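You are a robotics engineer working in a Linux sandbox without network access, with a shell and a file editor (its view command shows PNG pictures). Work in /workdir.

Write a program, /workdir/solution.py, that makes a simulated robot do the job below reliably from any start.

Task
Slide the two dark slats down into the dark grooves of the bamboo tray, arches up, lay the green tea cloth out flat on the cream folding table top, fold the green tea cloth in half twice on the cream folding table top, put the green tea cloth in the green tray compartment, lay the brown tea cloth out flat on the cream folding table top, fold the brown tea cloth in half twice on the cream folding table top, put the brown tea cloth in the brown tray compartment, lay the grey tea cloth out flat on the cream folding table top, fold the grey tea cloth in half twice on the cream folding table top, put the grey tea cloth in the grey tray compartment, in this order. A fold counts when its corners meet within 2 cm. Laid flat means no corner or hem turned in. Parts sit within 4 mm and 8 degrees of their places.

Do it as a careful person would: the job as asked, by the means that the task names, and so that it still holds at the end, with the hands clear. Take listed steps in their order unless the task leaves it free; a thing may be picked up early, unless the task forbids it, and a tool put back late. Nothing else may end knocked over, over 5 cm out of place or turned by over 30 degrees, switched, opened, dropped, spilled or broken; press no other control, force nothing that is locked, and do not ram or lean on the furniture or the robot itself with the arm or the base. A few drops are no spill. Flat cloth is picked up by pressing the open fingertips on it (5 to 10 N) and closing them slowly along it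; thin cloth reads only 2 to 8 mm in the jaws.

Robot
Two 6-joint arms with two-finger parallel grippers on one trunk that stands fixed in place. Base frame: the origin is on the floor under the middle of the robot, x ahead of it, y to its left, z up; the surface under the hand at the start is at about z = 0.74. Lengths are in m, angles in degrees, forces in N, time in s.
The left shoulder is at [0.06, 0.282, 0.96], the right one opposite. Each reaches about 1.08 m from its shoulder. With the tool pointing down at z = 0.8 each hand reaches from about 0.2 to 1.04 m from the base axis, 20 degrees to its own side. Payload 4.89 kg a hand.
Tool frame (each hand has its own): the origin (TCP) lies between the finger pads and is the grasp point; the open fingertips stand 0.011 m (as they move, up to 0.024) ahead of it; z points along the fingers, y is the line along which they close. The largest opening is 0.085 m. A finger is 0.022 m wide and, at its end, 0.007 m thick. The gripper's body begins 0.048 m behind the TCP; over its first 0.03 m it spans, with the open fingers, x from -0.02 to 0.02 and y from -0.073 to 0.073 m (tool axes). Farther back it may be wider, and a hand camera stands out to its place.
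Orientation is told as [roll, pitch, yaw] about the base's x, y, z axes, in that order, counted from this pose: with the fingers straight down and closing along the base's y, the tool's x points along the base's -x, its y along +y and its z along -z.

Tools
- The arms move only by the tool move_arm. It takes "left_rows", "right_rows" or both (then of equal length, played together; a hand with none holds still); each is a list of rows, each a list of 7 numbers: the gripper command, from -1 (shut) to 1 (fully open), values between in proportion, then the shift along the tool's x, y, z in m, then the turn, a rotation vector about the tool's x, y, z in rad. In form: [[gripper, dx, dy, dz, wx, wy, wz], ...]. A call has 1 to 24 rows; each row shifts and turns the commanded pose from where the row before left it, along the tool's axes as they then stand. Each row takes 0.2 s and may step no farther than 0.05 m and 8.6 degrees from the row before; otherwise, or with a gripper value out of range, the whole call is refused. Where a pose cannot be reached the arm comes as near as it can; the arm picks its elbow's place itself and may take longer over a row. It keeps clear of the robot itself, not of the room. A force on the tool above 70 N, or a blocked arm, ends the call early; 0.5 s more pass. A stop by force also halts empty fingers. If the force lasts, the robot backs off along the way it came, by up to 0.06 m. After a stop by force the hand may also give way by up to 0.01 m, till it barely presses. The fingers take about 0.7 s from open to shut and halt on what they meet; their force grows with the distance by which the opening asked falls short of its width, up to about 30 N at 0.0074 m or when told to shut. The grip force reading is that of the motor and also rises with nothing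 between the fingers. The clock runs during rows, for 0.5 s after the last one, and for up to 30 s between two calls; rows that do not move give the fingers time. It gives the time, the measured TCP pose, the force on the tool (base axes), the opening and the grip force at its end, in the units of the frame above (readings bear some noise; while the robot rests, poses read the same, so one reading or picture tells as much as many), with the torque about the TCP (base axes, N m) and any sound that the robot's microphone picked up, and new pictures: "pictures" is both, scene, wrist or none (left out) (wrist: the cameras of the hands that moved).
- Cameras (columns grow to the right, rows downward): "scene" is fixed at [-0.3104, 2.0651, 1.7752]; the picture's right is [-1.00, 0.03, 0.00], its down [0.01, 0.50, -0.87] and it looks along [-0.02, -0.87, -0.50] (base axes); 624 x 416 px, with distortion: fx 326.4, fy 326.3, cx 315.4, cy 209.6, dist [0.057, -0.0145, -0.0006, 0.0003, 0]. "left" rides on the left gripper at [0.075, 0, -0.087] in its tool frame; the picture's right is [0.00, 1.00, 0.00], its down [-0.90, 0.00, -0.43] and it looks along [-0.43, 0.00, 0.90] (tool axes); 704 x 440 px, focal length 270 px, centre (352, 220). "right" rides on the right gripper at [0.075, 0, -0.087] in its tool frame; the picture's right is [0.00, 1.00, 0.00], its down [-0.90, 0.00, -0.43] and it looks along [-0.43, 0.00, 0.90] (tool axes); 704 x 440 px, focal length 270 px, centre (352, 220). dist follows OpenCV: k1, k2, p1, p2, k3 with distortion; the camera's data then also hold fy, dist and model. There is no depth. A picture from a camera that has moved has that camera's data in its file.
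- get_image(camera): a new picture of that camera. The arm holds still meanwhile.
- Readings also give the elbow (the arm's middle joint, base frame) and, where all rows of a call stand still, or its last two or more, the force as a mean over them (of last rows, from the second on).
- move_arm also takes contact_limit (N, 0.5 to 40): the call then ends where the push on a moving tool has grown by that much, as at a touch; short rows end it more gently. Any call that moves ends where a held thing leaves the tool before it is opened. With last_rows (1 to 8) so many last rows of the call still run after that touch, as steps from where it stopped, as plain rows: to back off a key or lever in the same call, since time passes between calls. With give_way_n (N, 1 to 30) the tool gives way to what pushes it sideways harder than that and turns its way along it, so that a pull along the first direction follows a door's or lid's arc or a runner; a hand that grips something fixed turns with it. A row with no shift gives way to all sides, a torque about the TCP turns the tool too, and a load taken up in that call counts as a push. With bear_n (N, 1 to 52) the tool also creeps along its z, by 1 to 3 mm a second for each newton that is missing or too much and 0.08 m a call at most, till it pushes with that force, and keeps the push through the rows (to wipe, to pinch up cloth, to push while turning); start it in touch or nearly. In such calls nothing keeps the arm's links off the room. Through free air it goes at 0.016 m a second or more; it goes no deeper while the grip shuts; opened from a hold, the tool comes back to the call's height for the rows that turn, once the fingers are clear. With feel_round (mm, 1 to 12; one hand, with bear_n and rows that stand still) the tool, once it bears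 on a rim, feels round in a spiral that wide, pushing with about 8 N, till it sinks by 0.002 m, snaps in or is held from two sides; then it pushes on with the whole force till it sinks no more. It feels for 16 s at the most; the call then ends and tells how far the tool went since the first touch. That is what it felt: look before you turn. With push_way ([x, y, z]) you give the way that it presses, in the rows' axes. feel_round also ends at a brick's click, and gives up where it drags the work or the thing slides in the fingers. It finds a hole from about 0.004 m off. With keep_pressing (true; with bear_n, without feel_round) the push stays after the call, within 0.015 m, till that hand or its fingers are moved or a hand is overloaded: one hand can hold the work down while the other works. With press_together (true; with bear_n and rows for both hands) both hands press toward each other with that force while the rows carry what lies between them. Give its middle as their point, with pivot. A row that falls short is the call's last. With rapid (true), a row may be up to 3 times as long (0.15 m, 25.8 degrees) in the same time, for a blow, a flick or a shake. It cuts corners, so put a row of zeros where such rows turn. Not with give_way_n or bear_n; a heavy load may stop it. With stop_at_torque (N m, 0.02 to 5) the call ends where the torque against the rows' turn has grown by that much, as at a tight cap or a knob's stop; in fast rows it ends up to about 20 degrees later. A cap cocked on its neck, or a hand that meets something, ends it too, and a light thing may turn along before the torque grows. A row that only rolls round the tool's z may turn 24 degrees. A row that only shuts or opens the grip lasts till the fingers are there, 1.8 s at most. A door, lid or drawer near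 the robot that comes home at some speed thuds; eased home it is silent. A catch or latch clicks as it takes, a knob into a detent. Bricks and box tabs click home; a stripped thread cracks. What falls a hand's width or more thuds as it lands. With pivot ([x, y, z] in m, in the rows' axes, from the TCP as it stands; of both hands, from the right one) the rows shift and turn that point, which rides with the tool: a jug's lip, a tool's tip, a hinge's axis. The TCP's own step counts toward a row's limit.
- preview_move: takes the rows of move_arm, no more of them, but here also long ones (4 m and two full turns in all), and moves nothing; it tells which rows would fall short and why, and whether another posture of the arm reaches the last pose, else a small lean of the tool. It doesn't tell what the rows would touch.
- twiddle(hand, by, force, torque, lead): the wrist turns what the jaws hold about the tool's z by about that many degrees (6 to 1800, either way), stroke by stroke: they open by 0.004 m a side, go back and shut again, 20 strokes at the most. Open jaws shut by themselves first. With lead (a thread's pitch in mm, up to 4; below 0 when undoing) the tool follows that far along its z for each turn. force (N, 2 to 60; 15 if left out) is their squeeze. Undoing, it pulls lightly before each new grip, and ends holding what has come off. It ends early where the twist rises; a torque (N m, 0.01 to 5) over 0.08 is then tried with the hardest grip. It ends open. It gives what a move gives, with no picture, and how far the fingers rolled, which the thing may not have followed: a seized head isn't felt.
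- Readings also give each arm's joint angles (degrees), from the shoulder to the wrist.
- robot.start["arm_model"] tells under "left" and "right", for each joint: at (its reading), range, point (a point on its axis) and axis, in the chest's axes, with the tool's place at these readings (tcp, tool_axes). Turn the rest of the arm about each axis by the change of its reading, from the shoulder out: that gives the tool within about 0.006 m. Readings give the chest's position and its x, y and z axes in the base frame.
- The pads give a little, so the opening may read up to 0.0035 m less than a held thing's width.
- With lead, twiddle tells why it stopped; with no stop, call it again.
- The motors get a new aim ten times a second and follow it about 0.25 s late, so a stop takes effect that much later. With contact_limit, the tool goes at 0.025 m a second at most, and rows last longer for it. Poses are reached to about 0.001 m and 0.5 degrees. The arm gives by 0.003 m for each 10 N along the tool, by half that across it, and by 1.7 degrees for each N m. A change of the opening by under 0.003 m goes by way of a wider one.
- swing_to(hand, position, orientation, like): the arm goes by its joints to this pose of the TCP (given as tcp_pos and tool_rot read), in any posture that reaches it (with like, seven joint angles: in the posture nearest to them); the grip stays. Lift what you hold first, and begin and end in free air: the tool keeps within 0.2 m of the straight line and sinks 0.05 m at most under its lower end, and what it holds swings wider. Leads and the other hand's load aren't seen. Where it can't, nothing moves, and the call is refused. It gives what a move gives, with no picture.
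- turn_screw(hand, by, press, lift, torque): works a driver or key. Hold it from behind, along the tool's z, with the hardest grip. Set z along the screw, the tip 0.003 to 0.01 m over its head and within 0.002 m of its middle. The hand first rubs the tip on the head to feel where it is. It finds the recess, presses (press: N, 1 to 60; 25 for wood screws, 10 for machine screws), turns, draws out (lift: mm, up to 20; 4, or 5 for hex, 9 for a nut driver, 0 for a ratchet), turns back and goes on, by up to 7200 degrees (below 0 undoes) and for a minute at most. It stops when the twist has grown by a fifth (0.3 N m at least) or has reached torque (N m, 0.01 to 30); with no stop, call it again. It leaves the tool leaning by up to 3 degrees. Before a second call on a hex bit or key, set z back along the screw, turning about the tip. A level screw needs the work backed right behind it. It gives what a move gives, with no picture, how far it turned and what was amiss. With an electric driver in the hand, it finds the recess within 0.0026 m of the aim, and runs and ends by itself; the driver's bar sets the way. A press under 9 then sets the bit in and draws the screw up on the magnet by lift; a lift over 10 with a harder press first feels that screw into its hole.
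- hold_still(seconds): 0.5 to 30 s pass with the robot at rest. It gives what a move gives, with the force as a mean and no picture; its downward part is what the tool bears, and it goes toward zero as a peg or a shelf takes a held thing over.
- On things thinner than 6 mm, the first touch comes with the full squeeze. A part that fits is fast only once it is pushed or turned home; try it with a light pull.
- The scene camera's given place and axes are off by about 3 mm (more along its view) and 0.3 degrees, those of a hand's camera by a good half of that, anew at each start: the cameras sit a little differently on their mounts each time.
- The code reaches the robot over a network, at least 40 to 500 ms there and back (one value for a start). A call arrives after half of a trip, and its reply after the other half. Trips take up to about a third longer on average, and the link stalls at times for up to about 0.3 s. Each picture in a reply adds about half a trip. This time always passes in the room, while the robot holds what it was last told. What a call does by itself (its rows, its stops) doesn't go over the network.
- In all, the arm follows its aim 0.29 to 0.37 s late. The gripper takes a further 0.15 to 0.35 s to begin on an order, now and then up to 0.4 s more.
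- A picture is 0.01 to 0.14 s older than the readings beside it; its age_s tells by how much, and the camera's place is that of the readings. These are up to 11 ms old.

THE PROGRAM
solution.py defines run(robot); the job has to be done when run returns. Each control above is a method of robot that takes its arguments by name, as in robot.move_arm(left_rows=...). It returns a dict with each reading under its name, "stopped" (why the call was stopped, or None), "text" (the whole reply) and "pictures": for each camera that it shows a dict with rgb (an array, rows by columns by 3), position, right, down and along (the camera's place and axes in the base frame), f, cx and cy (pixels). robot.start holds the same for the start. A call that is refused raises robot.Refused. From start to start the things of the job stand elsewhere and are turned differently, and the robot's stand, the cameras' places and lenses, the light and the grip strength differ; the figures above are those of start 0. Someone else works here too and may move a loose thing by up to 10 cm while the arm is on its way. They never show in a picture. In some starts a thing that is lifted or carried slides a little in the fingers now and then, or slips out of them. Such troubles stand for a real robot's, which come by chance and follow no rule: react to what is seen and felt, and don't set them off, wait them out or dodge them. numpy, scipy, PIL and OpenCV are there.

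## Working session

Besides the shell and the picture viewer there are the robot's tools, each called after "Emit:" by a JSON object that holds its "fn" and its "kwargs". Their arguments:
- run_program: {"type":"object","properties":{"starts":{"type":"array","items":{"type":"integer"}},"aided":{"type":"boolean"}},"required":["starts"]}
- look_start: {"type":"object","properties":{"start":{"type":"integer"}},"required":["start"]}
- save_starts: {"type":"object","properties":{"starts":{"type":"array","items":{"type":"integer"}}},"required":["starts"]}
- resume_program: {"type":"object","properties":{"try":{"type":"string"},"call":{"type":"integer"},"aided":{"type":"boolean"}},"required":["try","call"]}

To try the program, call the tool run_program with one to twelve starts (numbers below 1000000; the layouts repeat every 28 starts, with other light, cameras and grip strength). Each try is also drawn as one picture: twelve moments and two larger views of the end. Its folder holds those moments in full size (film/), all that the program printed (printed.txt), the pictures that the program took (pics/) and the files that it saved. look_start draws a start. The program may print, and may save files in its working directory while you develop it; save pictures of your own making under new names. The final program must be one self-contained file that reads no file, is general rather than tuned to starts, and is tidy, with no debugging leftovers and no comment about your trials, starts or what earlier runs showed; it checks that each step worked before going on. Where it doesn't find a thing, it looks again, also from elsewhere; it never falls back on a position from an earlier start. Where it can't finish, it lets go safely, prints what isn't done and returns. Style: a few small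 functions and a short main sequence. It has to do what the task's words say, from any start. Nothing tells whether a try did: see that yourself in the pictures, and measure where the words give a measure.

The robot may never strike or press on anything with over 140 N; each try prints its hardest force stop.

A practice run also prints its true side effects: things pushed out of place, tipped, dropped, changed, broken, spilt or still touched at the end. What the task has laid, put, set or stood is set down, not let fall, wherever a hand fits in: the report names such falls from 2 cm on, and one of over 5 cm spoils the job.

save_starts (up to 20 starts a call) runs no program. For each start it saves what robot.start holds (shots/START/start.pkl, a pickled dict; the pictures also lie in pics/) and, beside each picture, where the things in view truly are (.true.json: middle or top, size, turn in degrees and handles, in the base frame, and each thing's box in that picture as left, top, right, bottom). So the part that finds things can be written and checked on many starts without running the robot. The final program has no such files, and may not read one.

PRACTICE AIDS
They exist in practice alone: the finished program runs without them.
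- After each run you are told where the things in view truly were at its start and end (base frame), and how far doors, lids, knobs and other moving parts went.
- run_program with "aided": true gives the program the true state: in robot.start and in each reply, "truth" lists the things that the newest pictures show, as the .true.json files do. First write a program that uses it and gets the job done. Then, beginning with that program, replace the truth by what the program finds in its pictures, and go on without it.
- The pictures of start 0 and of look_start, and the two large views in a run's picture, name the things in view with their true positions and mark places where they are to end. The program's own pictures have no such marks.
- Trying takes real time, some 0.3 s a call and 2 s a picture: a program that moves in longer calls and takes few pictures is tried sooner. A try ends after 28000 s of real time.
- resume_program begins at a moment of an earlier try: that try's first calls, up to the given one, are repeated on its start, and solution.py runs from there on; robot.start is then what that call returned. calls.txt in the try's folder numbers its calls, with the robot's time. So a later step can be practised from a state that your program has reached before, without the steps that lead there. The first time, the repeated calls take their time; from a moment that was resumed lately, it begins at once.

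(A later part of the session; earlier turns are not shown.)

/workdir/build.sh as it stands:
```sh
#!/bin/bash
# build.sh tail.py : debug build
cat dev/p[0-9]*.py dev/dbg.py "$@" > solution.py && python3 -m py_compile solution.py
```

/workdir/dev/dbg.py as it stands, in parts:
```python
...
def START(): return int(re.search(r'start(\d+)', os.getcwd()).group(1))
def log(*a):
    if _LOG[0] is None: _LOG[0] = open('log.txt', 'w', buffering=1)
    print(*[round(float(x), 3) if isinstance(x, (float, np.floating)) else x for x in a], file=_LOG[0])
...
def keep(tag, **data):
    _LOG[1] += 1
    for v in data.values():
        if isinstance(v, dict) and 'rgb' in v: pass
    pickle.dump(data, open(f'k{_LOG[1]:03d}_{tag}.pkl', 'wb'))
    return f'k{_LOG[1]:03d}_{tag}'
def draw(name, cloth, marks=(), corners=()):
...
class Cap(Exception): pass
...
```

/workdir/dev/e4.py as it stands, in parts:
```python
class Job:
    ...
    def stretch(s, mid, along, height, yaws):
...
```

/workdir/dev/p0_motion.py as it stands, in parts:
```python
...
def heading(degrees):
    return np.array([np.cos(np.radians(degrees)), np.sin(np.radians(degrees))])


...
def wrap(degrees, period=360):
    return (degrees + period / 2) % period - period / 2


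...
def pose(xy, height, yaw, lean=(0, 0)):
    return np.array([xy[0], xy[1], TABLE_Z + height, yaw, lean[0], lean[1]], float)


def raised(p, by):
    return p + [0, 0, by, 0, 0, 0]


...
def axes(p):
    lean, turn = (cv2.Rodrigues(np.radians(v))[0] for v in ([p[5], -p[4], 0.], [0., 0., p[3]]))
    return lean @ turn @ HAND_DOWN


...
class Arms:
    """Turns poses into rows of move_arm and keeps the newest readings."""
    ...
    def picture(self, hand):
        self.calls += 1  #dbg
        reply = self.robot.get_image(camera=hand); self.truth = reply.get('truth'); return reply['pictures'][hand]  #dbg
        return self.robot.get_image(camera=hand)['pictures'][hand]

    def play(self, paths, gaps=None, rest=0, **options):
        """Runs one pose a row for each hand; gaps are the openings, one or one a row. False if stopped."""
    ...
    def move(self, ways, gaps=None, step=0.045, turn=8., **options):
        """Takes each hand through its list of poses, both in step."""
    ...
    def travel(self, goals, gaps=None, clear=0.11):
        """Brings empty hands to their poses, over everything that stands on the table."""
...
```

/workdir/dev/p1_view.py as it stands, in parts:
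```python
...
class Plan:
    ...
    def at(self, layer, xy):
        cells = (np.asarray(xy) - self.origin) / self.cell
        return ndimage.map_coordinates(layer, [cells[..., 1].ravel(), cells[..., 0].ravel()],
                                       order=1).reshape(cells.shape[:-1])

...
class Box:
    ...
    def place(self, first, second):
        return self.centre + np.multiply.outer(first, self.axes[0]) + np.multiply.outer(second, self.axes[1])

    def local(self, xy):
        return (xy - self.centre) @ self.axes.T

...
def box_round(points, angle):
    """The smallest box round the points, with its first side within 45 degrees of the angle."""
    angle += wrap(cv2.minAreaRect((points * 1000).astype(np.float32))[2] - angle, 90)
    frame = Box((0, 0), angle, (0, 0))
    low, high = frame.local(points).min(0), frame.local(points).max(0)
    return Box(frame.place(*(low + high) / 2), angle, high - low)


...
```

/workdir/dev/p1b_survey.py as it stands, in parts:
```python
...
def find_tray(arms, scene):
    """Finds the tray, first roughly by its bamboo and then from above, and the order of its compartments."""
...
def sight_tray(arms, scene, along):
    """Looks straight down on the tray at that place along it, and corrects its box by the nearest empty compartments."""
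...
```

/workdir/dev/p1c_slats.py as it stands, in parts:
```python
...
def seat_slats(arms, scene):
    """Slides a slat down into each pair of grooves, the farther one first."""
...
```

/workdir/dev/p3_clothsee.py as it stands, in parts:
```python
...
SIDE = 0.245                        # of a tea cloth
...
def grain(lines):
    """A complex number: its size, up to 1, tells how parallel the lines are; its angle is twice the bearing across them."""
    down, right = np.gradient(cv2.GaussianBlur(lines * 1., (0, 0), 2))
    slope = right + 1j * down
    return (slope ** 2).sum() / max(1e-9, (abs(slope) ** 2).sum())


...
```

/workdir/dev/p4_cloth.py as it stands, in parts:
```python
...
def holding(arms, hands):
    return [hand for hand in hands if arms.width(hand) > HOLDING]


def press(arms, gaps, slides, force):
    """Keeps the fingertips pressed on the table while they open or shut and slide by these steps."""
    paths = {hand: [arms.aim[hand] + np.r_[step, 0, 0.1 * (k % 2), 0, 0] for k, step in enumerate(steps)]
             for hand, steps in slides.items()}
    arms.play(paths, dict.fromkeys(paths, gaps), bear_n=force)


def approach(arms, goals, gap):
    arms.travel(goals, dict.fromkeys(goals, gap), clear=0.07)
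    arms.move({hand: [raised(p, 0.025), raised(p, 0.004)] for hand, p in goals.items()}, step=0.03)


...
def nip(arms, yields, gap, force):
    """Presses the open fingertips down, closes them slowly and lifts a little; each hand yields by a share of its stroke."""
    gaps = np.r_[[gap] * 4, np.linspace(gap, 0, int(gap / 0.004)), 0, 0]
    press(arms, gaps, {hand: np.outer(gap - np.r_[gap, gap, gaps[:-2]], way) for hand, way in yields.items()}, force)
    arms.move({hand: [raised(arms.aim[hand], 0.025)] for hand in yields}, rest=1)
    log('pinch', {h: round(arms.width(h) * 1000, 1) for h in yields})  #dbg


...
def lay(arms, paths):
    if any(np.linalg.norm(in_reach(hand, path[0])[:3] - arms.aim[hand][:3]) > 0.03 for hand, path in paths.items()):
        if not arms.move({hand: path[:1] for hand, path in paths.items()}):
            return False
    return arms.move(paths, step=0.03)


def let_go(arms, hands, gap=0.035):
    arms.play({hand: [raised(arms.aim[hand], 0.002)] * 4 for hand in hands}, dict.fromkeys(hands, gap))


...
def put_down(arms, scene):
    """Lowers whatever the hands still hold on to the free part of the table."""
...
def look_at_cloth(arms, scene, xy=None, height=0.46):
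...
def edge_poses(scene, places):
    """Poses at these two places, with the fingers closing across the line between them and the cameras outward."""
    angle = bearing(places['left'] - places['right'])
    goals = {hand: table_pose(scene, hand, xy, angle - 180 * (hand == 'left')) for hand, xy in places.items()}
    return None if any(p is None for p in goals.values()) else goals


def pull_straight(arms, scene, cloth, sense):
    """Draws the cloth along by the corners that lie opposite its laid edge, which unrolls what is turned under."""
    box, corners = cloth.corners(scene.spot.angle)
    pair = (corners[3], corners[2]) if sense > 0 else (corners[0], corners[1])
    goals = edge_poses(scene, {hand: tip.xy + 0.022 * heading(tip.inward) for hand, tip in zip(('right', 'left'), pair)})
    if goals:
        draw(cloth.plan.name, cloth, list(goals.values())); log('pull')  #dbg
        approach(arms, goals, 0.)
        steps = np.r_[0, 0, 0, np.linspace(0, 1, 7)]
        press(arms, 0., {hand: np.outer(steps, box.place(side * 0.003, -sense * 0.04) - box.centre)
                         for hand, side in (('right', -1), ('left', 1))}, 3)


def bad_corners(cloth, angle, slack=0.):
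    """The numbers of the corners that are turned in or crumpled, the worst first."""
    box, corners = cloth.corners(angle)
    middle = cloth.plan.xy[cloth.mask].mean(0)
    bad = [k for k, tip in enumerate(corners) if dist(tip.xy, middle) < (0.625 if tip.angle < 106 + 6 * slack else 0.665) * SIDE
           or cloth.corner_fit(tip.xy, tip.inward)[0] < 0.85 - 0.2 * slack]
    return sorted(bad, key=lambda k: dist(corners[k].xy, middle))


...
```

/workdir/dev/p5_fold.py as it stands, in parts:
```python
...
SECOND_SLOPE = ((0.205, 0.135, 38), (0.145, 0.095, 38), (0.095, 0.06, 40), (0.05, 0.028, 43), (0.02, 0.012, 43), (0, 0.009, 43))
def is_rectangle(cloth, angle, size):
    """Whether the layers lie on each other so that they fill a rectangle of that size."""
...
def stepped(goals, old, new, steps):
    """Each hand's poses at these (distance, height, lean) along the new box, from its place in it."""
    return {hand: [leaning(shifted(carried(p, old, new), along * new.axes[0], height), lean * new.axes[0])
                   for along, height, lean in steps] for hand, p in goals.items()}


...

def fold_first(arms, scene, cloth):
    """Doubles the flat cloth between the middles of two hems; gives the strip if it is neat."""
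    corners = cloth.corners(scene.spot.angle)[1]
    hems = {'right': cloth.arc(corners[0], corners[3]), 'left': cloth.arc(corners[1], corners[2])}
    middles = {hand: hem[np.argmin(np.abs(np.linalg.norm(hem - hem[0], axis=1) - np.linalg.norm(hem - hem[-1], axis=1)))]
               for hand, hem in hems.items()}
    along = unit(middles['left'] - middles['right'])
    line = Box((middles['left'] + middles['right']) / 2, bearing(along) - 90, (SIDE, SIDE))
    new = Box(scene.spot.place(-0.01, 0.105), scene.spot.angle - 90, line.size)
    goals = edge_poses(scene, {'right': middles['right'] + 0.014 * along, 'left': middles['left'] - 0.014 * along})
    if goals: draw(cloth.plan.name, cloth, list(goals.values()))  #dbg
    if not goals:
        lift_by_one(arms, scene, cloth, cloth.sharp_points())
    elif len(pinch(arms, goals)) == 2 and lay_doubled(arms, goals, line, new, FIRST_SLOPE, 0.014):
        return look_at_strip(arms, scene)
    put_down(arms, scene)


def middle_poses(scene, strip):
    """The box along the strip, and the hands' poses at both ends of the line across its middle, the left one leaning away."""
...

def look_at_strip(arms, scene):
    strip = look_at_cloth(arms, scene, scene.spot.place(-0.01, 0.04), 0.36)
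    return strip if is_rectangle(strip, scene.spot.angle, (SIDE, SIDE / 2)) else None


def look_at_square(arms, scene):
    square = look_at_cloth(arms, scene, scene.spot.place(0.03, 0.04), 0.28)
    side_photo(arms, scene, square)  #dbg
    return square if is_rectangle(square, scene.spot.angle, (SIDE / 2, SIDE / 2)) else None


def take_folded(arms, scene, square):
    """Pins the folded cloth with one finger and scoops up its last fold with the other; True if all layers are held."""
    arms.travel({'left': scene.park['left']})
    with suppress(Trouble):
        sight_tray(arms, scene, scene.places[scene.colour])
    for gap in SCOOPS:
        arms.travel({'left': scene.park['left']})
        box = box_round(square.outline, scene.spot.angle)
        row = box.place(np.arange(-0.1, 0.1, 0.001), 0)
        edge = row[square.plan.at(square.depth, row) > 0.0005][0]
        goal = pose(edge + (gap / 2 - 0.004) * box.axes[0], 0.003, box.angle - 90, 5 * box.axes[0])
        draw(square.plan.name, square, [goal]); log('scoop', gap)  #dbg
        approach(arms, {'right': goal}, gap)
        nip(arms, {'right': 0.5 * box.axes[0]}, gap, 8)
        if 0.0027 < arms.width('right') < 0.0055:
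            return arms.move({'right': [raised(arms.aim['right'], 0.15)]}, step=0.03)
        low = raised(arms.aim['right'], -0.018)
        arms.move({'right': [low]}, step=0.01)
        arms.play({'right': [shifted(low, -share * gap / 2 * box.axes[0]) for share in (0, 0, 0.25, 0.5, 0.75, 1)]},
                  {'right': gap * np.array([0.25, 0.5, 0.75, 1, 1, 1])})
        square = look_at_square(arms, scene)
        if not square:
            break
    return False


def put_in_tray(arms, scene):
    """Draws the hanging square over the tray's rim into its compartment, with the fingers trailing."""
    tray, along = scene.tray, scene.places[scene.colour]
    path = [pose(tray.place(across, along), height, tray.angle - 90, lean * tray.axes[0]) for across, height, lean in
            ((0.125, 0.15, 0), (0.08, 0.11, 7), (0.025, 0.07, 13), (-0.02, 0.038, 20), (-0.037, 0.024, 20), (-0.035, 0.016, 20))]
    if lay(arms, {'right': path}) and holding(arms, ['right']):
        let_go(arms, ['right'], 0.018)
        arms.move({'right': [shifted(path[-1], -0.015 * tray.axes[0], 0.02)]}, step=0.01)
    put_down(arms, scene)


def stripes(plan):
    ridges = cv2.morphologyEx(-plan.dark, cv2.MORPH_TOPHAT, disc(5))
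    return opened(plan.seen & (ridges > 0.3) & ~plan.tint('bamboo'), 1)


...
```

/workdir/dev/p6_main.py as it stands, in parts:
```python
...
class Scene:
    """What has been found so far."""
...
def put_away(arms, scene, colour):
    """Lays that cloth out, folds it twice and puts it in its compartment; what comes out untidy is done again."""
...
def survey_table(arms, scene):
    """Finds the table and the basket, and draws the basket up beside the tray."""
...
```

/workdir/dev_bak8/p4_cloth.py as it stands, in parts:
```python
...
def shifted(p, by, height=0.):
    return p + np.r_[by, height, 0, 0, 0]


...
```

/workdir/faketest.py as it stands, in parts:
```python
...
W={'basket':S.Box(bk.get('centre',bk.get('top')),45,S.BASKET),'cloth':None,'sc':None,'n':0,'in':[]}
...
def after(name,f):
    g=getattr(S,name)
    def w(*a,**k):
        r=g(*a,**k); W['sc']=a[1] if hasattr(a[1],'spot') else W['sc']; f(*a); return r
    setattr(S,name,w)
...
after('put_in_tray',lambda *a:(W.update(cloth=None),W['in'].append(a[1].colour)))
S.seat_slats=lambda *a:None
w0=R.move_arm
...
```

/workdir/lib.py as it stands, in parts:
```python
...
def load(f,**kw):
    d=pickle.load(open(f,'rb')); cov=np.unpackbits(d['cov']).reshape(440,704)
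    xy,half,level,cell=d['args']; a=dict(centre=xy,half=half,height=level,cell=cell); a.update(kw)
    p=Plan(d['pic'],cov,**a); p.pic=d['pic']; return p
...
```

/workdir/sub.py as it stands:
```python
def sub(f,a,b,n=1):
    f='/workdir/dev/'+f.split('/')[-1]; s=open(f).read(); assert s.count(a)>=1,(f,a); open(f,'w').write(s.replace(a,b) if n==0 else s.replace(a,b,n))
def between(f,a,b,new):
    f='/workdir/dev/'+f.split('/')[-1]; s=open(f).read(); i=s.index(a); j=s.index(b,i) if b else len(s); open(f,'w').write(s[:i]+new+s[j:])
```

View /workdir/v/a.jpg

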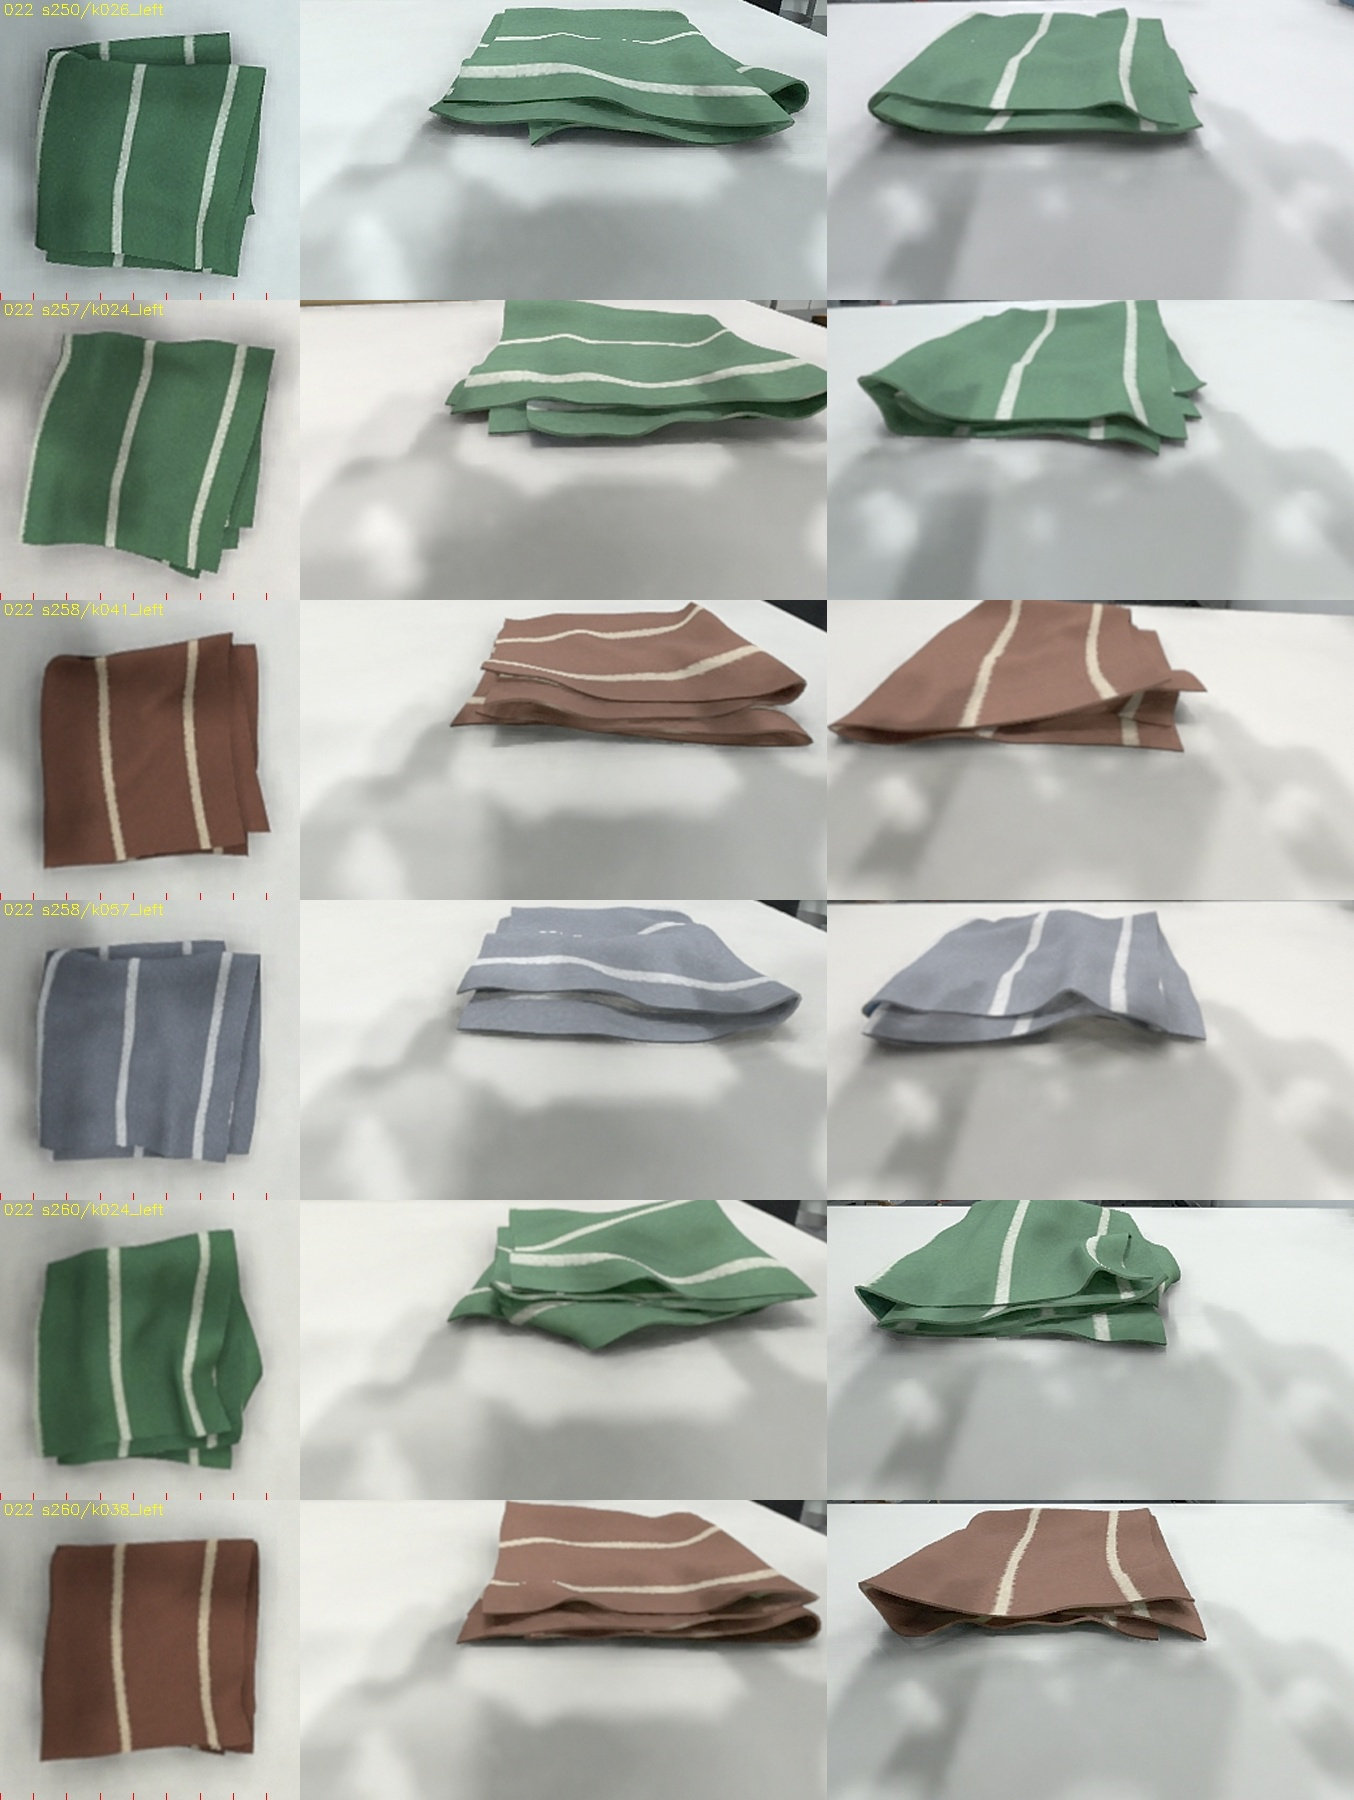

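```bash
cd /workdir; cat > dd.py <<'E'
import sys,re,glob,numpy as np,off,pickle
S=off.S
def peaks(cl,pts,s):
    v=cl.plan.at(cl.stripes*(cl.depth>0),pts); lab,n=S.ndimage.label(v>0.5)
    return [float(np.average(s[lab==k],weights=v[lab==k])) for k in range(1,n+1)]
for run in sys.argv[1:]:
  for d in sorted(glob.glob(f'runs/{run}_start*')):
    L=open(d+'/log.txt').read().split('\n'); last=None; k=0
    for i,l in enumerate(L):
        m=re.match(r'(k\d+)_left area',l)
        if m: last=m[1]
        if l.startswith('room'):
            cl,sc=off.load(glob.glob(f'{d}/{last}_left.pkl')[0])
            a=np.degrees(np.angle(S.grain(cl.stripes*(cl.depth>0.008))))/2
            if abs(S.wrap(a-45,180))>45: continue
            j=i
            while not L[j].startswith('pinch'): j+=1
            w=[float(x) for x in re.findall(r': ([\d.]+)',L[j])]
            if not 2.8<w[0]<6: continue
            nm=next(re.match(r'(k\d+)_left area',x)[1] for x in L[j:] if re.match(r'(k\d+)_left area',x))
            sq,_=off.load(glob.glob(f'{d}/{nm}_left.pkl')[0])
            S.draw=lambda *a:None; S.log=lambda *a:None
            line,g=S.middle_poses(sc,cl); s=np.arange(-0.025,0.025,0.0005)
            e=[]
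            for v in (-0.04,0.045):
                p=peaks(cl,line.place(s,v),s); e.append(-p[0]*1000 if len(p)==1 else np.nan)
            box=S.box_round(sq.outline,45); s=np.arange(-0.09,0.09,0.0005); D=[];E=[]
            for v in (-0.04,0,0.04):
                pts=box.place(s,v); ins=s[sq.plan.at(sq.depth,pts)>0.0005]; p=[x-ins[0] for x in peaks(sq,pts,s) if x-ins[0]>0.022]
                D.append(p[0]*1000 if p else np.nan); E.append((ins[-1]-ins[0]-p[1])*1000 if len(p)>1 else np.nan)
            # actual hand places at the end of the press
            q=re.findall(r' ([LR]) ([\d.-]+) ([\d.-]+) h([\d.-]+)',L[j-2]); act={h:line.local(np.array([float(x),float(y)]))[0]*1000 for h,x,y,z in q}
            print(run,d[-3:],nm,'w',w,'pinch-stripe R,L',np.round(e,1),'act',np.round([act.get('R',np.nan),act.get('L',np.nan)],1),'d(open,mid,spine)',np.round(D),'end',np.round(E),(box.size*1000).round(),round(sq.area/box.size.prod(),3))
E
python3 dd.py 019 020 022 023
```

```text
019 213 k053 w [4.9, 1.9] pinch-stripe R,L [-1.  -3.4] act [ 1.3 -0.9] d(open,mid,spine) [51. 54. 52.] end [17. 20. 18.] [130. 146.] 0.864
019 214 k047 w [3.9, 2.9] pinch-stripe R,L [-0.8 -3. ] act [1.7 2.1] d(open,mid,spine) [52. 52. 53.] end [18. 20. 17.] [128. 147.] 0.877
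019 215 k039 w [3.6, 4.0] pinch-stripe R,L [1.5 6.5] act [1.1 0.8] d(open,mid,spine) [48. 48. 45.] end [21. 24. 24.] [124. 136.] 0.904
019 216 k027 w [3.6, 3.5] pinch-stripe R,L [-1.2 -2.6] act [-0.8  0.6] d(open,mid,spine) [50. 50. 52.] end [16. 20. 17.] [125. 138.] 0.892
019 217 k031 w [3.3, 2.9] pinch-stripe R,L [-1.  -2.5] act [3.4 2.4] d(open,mid,spine) [50. 49. 48.] end [22. 24. 23.] [127. 147.] 0.845
019 219 k057 w [3.5, 2.1] pinch-stripe R,L [ 0.2 -1.1] act [-1.1  0.8] d(open,mid,spine) [51. 49. 47.] end [20. 23. 19.] [123. 137.] 0.881
019 220 k030 w [4.5, 2.2] pinch-stripe R,L [-1.8 -3.5] act [-0.   2.7] d(open,mid,spine) [50. 51. 44.] end [17. 19. 19.] [126. 144.] 0.852
019 223 k035 w [3.9, 3.3] pinch-stripe R,L [-2.  -1.9] act [2.7 1.1] d(open,mid,spine) [49. 49. 51.] end [20. 22. 20.] [126. 143.] 0.874
019 223 k048 w [3.2, 2.0] pinch-stripe R,L [-1.   5.8] act [3.8 1.3] d(open,mid,spine) [50. 48. 47.] end [21. 22. 24.] [126. 135.] 0.884
019 224 k031 w [3.7, 2.5] pinch-stripe R,L [-0.2 -3. ] act [ 0.8 -0. ] d(open,mid,spine) [50. 52. 51.] end [17. 17. 17.] [125. 134.] 0.892
020 227 k032 w [3.7, 2.1] pinch-stripe R,L [-1.1  4.3] act [4.5 3.1] d(open,mid,spine) [48. 48. 44.] end [25. 26. 23.] [130. 128.] 0.912
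020 232 k015 w [3.2, 2.7] pinch-stripe R,L [-6.8 -3.5] act [-0.3  0.3] d(open,mid,spine) [54. 51. 50.] end [28. 23. 21.] [133. 140.] 0.907
020 232 k035 w [4.5, 1.9] pinch-stripe R,L [ 4.7 -0.7] act [1.4 0.5] d(open,mid,spine) [44. 45. 51.] end [36. 32. 20.] [136. 138.] 0.869
020 233 k016 w [4.4, 3.4] pinch-stripe R,L [ 0.2 -1.5] act [1.2 0.3] d(open,mid,spine) [50. 49. 51.] end [18. 18. 16.] [122. 134.] 0.918
020 234 k013 w [3.4, 3.1] pinch-stripe R,L [4.2 3.2] act [10.3 11. ] d(open,mid,spine) [37. 37. 39.] end [43. 43. 33.] [139. 141.] 0.891
020 236 k016 w [4.3, 4.4] pinch-stripe R,L [-1.  -1.8] act [-0.3  2.1] d(open,mid,spine) [49. 51. 47.] end [27. 28. 24.] [130. 129.] 0.919
020 236 k035 w [4.4, 3.3] pinch-stripe R,L [-1.  -1.7] act [12.4 12.8] d(open,mid,spine) [44. 42. 38.] end [39. 39. 36.] [133. 142.] 0.867
022 249 k031 w [3.6, 3.1] pinch-stripe R,L [ 1.2 -0.7] act [-0.7 -0.1] d(open,mid,spine) [49. 46. 50.] end [25. 28. 22.] [132. 131.] 0.92
022 250 k026 w [2.9, 4.2] pinch-stripe R,L [-0.3 -2.3] act [ 2.1 -0.9] d(open,mid,spine) [48. 51. 50.] end [26. 25. 19.] [132. 145.] 0.893
022 250 k039 w [3.5, 4.8] pinch-stripe R,L [3.2 6.7] act [ 1.  -0.6] d(open,mid,spine) [43. 38. 39.] end [35. 38. 35.] [131. 133.] 0.912
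022 250 k051 w [3.2, 2.6] pinch-stripe R,L [3.2 6.7] act [ 1.8 -0.9] d(open,mid,spine) [48. 42. 42.] end [32. 34. 30.] [131. 133.] 0.935
022 254 k038 w [4.3, 2.7] pinch-stripe R,L [1.3 3.7] act [ 2.4 -1.2] d(open,mid,spine) [50. 50. 49.] end [26. 28. 25.] [134. 136.] 0.917
022 254 k060 w [5.3, 4.1] pinch-stripe R,L [ 0. -2.] act [ 1.9 -0.1] d(open,mid,spine) [49. 52. 49.] end [28. 28. 22.] [132. 131.] 0.928
022 255 k039 w [4.2, 3.4] pinch-stripe R,L [2.  6.5] act [0.2 0.9] d(open,mid,spine) [48. 46. 40.] end [26. 30. 28.] [126. 139.] 0.906
022 255 k058 w [4.2, 3.8] pinch-stripe R,L [ 1.1 -0.6] act [0.1 0.7] d(open,mid,spine) [51. 50. 48.] end [23. 22. 22.] [127. 133.] 0.895
022 256 k039 w [4.5, 4.2] pinch-stripe R,L [14.7 12.4] act [-1.8 -0.1] d(open,mid,spine) [37. 37. 36.] end [41. 39. 35.] [132. 128.] 0.935
022 257 k024 w [3.6, 3.6] pinch-stripe R,L [ 1.6 -2.8] act [ 0. -0.] d(open,mid,spine) [51. 52. 47.] end [27. 28. 20.] [135. 142.] 0.875
022 258 k041 w [4.1, 3.4] pinch-stripe R,L [3.6 6. ] act [1.6 1.3] d(open,mid,spine) [42. 38. 37.] end [39. 40. 40.] [135. 132.] 0.905
022 258 k057 w [4.6, 3.4] pinch-stripe R,L [ 0.7 -1. ] act [ 1.9 -1.5] d(open,mid,spine) [49. 51. 49.] end [32. 29. 23.] [132. 132.] 0.932
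022 260 k024 w [4.0, 1.9] pinch-stripe R,L [-1.2 -2.1] act [0.2 1.2] d(open,mid,spine) [50. 46. 41.] end [28. 40. 23.] [134. 142.] 0.838
022 260 k038 w [4.0, 3.8] pinch-stripe R,L [2.8 5.4] act [0.4 0.3] d(open,mid,spine) [48. 43. 41.] end [27. 31. 31.] [129. 132.] 0.925
023 261 k018 w [3.7, 2.1] pinch-stripe R,L [ 0.5 -0.7] act [ 1.2 -1.6] d(open,mid,spine) [51. 50. 51.] end [23. 23. 19.] [128. 133.] 0.931
023 262 k015 w [2.9, 4.6] pinch-stripe R,L [7.8 1. ] act [1.5 0.2] d(open,mid,spine) [43. 43. 46.] end [36. 29. 22.] [129. 134.] 0.932
023 264 k017 w [4.5, 2.1] pinch-stripe R,L [-0.6 -1.6] act [-0.4 -0.7] d(open,mid,spine) [53. 53. 50.] end [29. 28. 22.] [133. 126.] 0.942
023 268 k016 w [3.8, 2.5] pinch-stripe R,L [-0.4 -2.2] act [1.4 1.8] d(open,mid,spine) [49. 46. 45.] end [22. 24. 21.] [122. 144.] 0.863
023 269 k015 w [3.5, 2.3] pinch-stripe R,L [-0.3 -2. ] act [4.1 2.4] d(open,mid,spine) [45. 47. 51.] end [42. 34. 22.] [140. 132.] 0.897
023 271 k014 w [3.1, 1.5] pinch-stripe R,L [0.9 4.9] act [2.  0.9] d(open,mid,spine) [48. 43. 42.] end [28. 30. 27.] [130. 133.] 0.922
```

```bash
cd /workdir
python3 - <<'E'
from sub import *
between('p5_fold.py','def fold_first','    hems =','''def fold_first(arms, scene, cloth):
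    """Doubles the flat cloth across its stripes, between the middles of two hems; gives the strip if it is neat."""
    across = np.degrees(np.angle(grain(cloth.stripes * (cloth.depth > 0.008)))) / 2
    corners = cloth.corners(scene.spot.angle + 90 * (abs(wrap(across - scene.spot.angle, 180)) > 45))[1]
''')
between('p5_fold.py','def look_at_strip','def look_at_square','''def look_at_strip(arms, scene):
    """Gives the strip if it is neat, with its ends drawn apart first if a ridge shortens it."""
    for is_last in (False, True):
        strip = look_at_cloth(arms, scene, scene.spot.place(-0.01, 0.04), 0.36)
        if not is_rectangle(strip, scene.spot.angle, (SIDE, SIDE / 2)):
            return None
        box = box_round(strip.outline, scene.spot.angle)
        short, reach = SIDE + 0.008 - box.size[0], box.size[0] / 2 - 0.025
        goals = edge_poses(scene, {'right': box.place(-reach, -0.015), 'left': box.place(reach, -0.015)})
        if is_last or short < 0.006 or not goals:
            return strip
        log('stretch', short)  #dbg
        rub(arms, goals, {'right': -(short / 2 + 0.003) * box.axes[0], 'left': (short / 2 + 0.003) * box.axes[0]})


''')
between('p4_cloth.py','def pull_straight','def bad_corners','''def rub(arms, goals, ways):
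    """Presses the shut fingertips lightly on the cloth at these poses and draws it along by these ways."""
    approach(arms, goals, 0.)
    press(arms, 0., {hand: np.outer(np.r_[0, 0, 0, np.linspace(0, 1, 7)], way) for hand, way in ways.items()}, 3)


def pull_straight(arms, scene, cloth, sense):
    """Draws the cloth along by the corners that lie opposite its laid edge, which unrolls what is turned under."""
    box, corners = cloth.corners(scene.spot.angle)
    pair = (corners[3], corners[2]) if sense > 0 else (corners[0], corners[1])
    goals = edge_poses(scene, {hand: tip.xy + 0.022 * heading(tip.inward) for hand, tip in zip(('right', 'left'), pair)})
    if goals:
        draw(cloth.plan.name, cloth, list(goals.values())); log('pull')  #dbg
        rub(arms, goals, {'right': [-0.003, -sense * 0.04] @ box.axes, 'left': [0.003, -sense * 0.04] @ box.axes})


''')
between('p5_fold.py','def take_folded','def stripes','''def take_folded(arms, scene, square):
    """Pins the folded cloth with one finger and scoops up its last fold with the other; True if all layers are held."""
    arms.travel({'left': scene.park['left']})
    with suppress(Trouble):
        sight_tray(arms, scene, scene.places[scene.colour])
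    gap = 0.034
    for _ in range(6):
        arms.travel({'left': scene.park['left']})
        box = box_round(square.outline, scene.spot.angle)
        row = box.place(np.arange(-0.1, 0.1, 0.001), 0)
        edge = row[square.plan.at(square.depth, row) > 0.0005][0]
        goal = pose(edge + (gap / 2 - 0.004) * box.axes[0], 0.003, box.angle - 90, 5 * box.axes[0])
        draw(square.plan.name, square, [goal]); log('scoop', gap)  #dbg
        approach(arms, {'right': goal}, gap)
        nip(arms, {'right': 0.5 * box.axes[0]}, gap, 8)
        width = arms.width('right')
        if 0.0027 < width < 0.0055:
            return arms.move({'right': [raised(arms.aim['right'], 0.135)]}, step=0.025)
        low = raised(arms.aim['right'], -0.018)
        arms.move({'right': [low]}, step=0.01)
        arms.play({'right': [shifted(low, -share * gap / 2 * box.axes[0]) for share in (0, 0, 0.25, 0.5, 0.75, 1)]},
                  {'right': gap * np.array([0.25, 0.5, 0.75, 1, 1, 1])})
        gap += 0.003 if width < 0.004 else -0.004
        square = look_at_square(arms, scene)
        if not square:
            break
    return False


def put_in_tray(arms, scene):
    """Draws the hanging square over the tray's rim into its compartment, with the fingers trailing."""
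    tray, along = scene.tray, scene.places[scene.colour] - 0.006
    path = [pose(tray.place(across, along), height, tray.angle - 90, lean * tray.axes[0]) for across, height, lean in
            ((0.135, 0.155, 0), (0.125, 0.135, 0), (0.08, 0.11, 7), (0.025, 0.07, 13), (-0.02, 0.038, 20),
             (-0.037, 0.024, 20), (-0.035, 0.016, 20))]
    arms.move({'right': path[:1]}, step=0.02, rest=4); log('HANG', keep('hang', pic=arms.picture('right')))  #dbg
    if arms.move({'right': path[:1]}, step=0.02, rest=4) and lay(arms, {'right': path}) and holding(arms, ['right']):
        let_go(arms, ['right'], 0.018)
        arms.move({'right': [shifted(path[-1], -0.015 * tray.axes[0], 0.02)]}, step=0.01)
    put_down(arms, scene)


''')
open('dev/e20.py','w').write('''
ORDER = list(range(273, 285))
SLOPES = [SECOND_SLOPE,
          ((0.225, 0.125, 45), (0.115, 0.085, 45), (0.07, 0.058, 45), (0.035, 0.028, 43), (0.012, 0.012, 43), (0, 0.009, 43)),
          ((0.24, 0.118, 57), (0.11, 0.072, 55), (0.07, 0.053, 50), (0.03, 0.024, 45), (0.012, 0.012, 43), (0, 0.009, 43))]

def run(robot):
    global is_flat, check_time, lay_doubled, is_in_tray
    A = Arms(robot); sc = Scene(); n = ORDER.index(START()) if START() in ORDER else 1
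    log(time.ctime()); t0 = time.time(); late = lambda m: time.time() - t0 > m * 60
    def check_time(arms):
        if late(38): raise Cap()
    flat, real, tray = is_flat, lay_doubled, is_in_tray
    is_flat = lambda cloth, angle, slack: flat(cloth, angle, min(1, 0.3 + 2 * slack))
    is_in_tray = lambda *a: tray(*a) or True
    def lay_doubled(arms, goals, line, new, slope, gap):
        if slope is not SECOND_SLOPE: return real(arms, goals, line, new, slope, gap)
        last = 1 + (n + k) % 2
        arms.move(stepped(goals, line, line, [(0, 0.135, 0)]), step=0.035)
        for v in (0, 3 - last, last):
            s = SLOPES[v]; names = []
            arms.move(stepped(goals, line, new, [(0.1, 0.14, 25), (s[0][0] - 0.01, 0.14, s[0][2]), s[0]]), step=0.035)
            for part in ([], s[1:2], s[2:3], s[3:]):
                if part: arms.move(stepped(goals, line, new, part), step=0.03)
                if part != s[3:]: names.append(keep('lay', pic=arms.picture('right'))[:4])
            log('LAY', v, *names, arms.width('right') * 1000, arms.width('left') * 1000)
            if v != last: arms.move(stepped(goals, line, new, [(0.02, 0.06, 35), (0.07, 0.125, 25)]), step=0.035)
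        arms.play({hand: [shifted(arms.aim[hand], 0.36 * gap * q * new.axes[0], 0.36 * gap * q) for q in (0.3, 0.7, 1, 1, 1)]
                   for hand in goals}, dict.fromkeys(goals, gap))
        return arms.move(stepped(goals, line, new, ((-0.03, 0.015, 43), (-0.04, 0.035, 43))), step=0.01)
    find_tray(A, sc)
    try:
        seat_slats(A, sc)
        survey_table(A, sc)
        for k, colour in enumerate(('brown', 'green', 'grey')):
            log('VARIANT', 1 + (n + k) % 2)
            if not late(31): put_away(A, sc, colour)
    except (Cap, Trouble) as e:
        log('END', repr(e)); print(repr(e))
    log(time.ctime())
''')
s=open('faketest.py').read()
s=s.replace("S.seat_slats=lambda","after('fold_first',lambda *a:0)\nif hasattr(S,'SLOPES'):\n    f2=S.look_at_square; S.look_at_square=lambda *a:(W.update(cloth='quarter'),f2(*a))[1]\nS.seat_slats=lambda")
open('faketest.py','w').write(s)
E
./build.sh dev/e20.py; mkdir -p /tmp/f/000_start273; cd /tmp/f/000_start273; rm -f *; time python3 /workdir/faketest.py 14; grep -c . log.txt; grep ROOM log.txt | head; grep -A22 -m1 '^room' log.txt | cut -c1-170; grep -E 'PLACED|END|stretch' log.txt
```

```text
546
  #51 t99 n12 3.3/0s L 0.664 0.319 h0.256 y-45 l0 w2.0 R 0.552 0.206 h0.256 y-45 l0 w2.0 ROOM -0.002
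  #202 t391 n12 3.3/0s L 0.664 0.318 h0.256 y-44 l0 w2.0 R 0.552 0.206 h0.256 y-44 l0 w2.0 ROOM -0.002
  #353 t682 n12 3.3/0s L 0.664 0.318 h0.256 y-44 l0 w2.0 R 0.552 0.206 h0.256 y-44 l0 w2.0 ROOM -0.002
room 14 [np.True_, np.True_]
  #96 t201 n8 2.5/0s R 0.721 0.173 h0.070 y136 l0 w36.0 L 0.659 0.234 h0.070 y-44 l14 w36.0
  #97 t202 n3 1.5/0s R 0.721 0.173 h0.004 y136 l0 w36.0 L 0.659 0.234 h0.007 y-44 l14 w36.0
  #98 t206 n15 3.9/0s R 0.721 0.173 h0.004 y136 l0 w3.0 L 0.659 0.234 h0.007 y-44 l14 w2.0
  #99 t208 n2 1.3/0s R 0.721 0.173 h0.029 y136 l0 w3.0 L 0.659 0.234 h0.032 y-44 l14 w2.0
pinch {'right': 3.0, 'left': 2.0}
  #100 t209 n4 1.7/0s R 0.721 0.173 h0.135 y136 l0 w3.0 L 0.659 0.234 h0.138 y-44 l14 w2.0
  #101 t212 n8 2.5/0s R 0.833 0.285 h0.135 y135 l38 w3.0 L 0.772 0.346 h0.138 y-50 l40 w2.0
  #103 t213 n3 1.5/0s R 0.791 0.243 h0.095 y135 l38 w3.0 L 0.730 0.304 h0.098 y-50 l40 w2.0
  #105 t215 n3 1.5/0s R 0.756 0.207 h0.060 y135 l40 w3.0 L 0.695 0.268 h0.063 y-50 l42 w2.0
  #107 t217 n5 1.9/0s R 0.688 0.140 h0.009 y135 l43 w3.0 L 0.627 0.201 h0.012 y-51 l45 w2.0
LAY 0 k015 k016 k017 3.0 2.0
  #108 t219 n5 1.9/0s R 0.738 0.189 h0.125 y135 l25 w3.0 L 0.677 0.250 h0.128 y-48 l28 w2.0
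  #109 t221 n7 2.3/0s R 0.858 0.310 h0.118 y135 l57 w3.0 L 0.797 0.371 h0.121 y-53 l58 w2.0
  #111 t223 n5 1.9/0s R 0.766 0.218 h0.072 y135 l55 w3.0 L 0.705 0.279 h0.075 y-52 l56 w2.0
  #113 t224 n2 1.3/0s R 0.738 0.189 h0.053 y135 l50 w3.0 L 0.677 0.250 h0.056 y-52 l51 w2.0
  #115 t226 n4 1.7/0s R 0.688 0.140 h0.009 y135 l43 w3.0 L 0.627 0.201 h0.012 y-51 l45 w2.0
LAY 2 k018 k019 k020 3.0 2.0
  #116 t228 n5 1.9/0s R 0.738 0.189 h0.125 y135 l25 w3.0 L 0.677 0.250 h0.128 y-48 l28 w2.0
  #117 t230 n6 2.1/0s R 0.848 0.299 h0.125 y135 l45 w3.0 L 0.786 0.360 h0.128 y-51 l47 w2.0
  #119 t232 n4 1.7/0s R 0.770 0.221 h0.085 y135 l45 w3.0 L 0.709 0.282 h0.088 y-51 l47 w2.0
  #121 t233 n2 1.3/0s R 0.738 0.189 h0.058 y135 l45 w3.0 L 0.677 0.250 h0.061 y-51 l47 w2.0
  #123 t235 n4 1.7/0s R 0.688 0.140 h0.009 y135 l43 w3.0 L 0.627 0.201 h0.012 y-51 l45 w2.0
stretch 0.009
PLACED 287.3
stretch 0.009
PLACED 578.3
stretch 0.009
PLACED 871.5
real	0m22.187s
user	0m21.184s
sys	0m1.204s
```

```bash
cd /workdir; ls runs | tail -5; wc -l dev/p*.py dev/dbg.py dev/e20.py; tail -5 solution.py
```

```text
023_start268
023_start269
023_start270
023_start271
023_start272
  229 dev/p0_motion.py
  154 dev/p1_view.py
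   93 dev/p1b_survey.py
  197 dev/p1c_slats.py
  129 dev/p2_scene.py
   85 dev/p3_clothsee.py
  413 dev/p4_cloth.py
  174 dev/p5_fold.py
   46 dev/p6_main.py
   55 dev/dbg.py
   40 dev/e20.py
 1615 total
            log('VARIANT', 1 + (n + k) % 2)
            if not late(31): put_away(A, sc, colour)
    except (Cap, Trouble) as e:
        log('END', repr(e)); print(repr(e))
    log(time.ctime())
```

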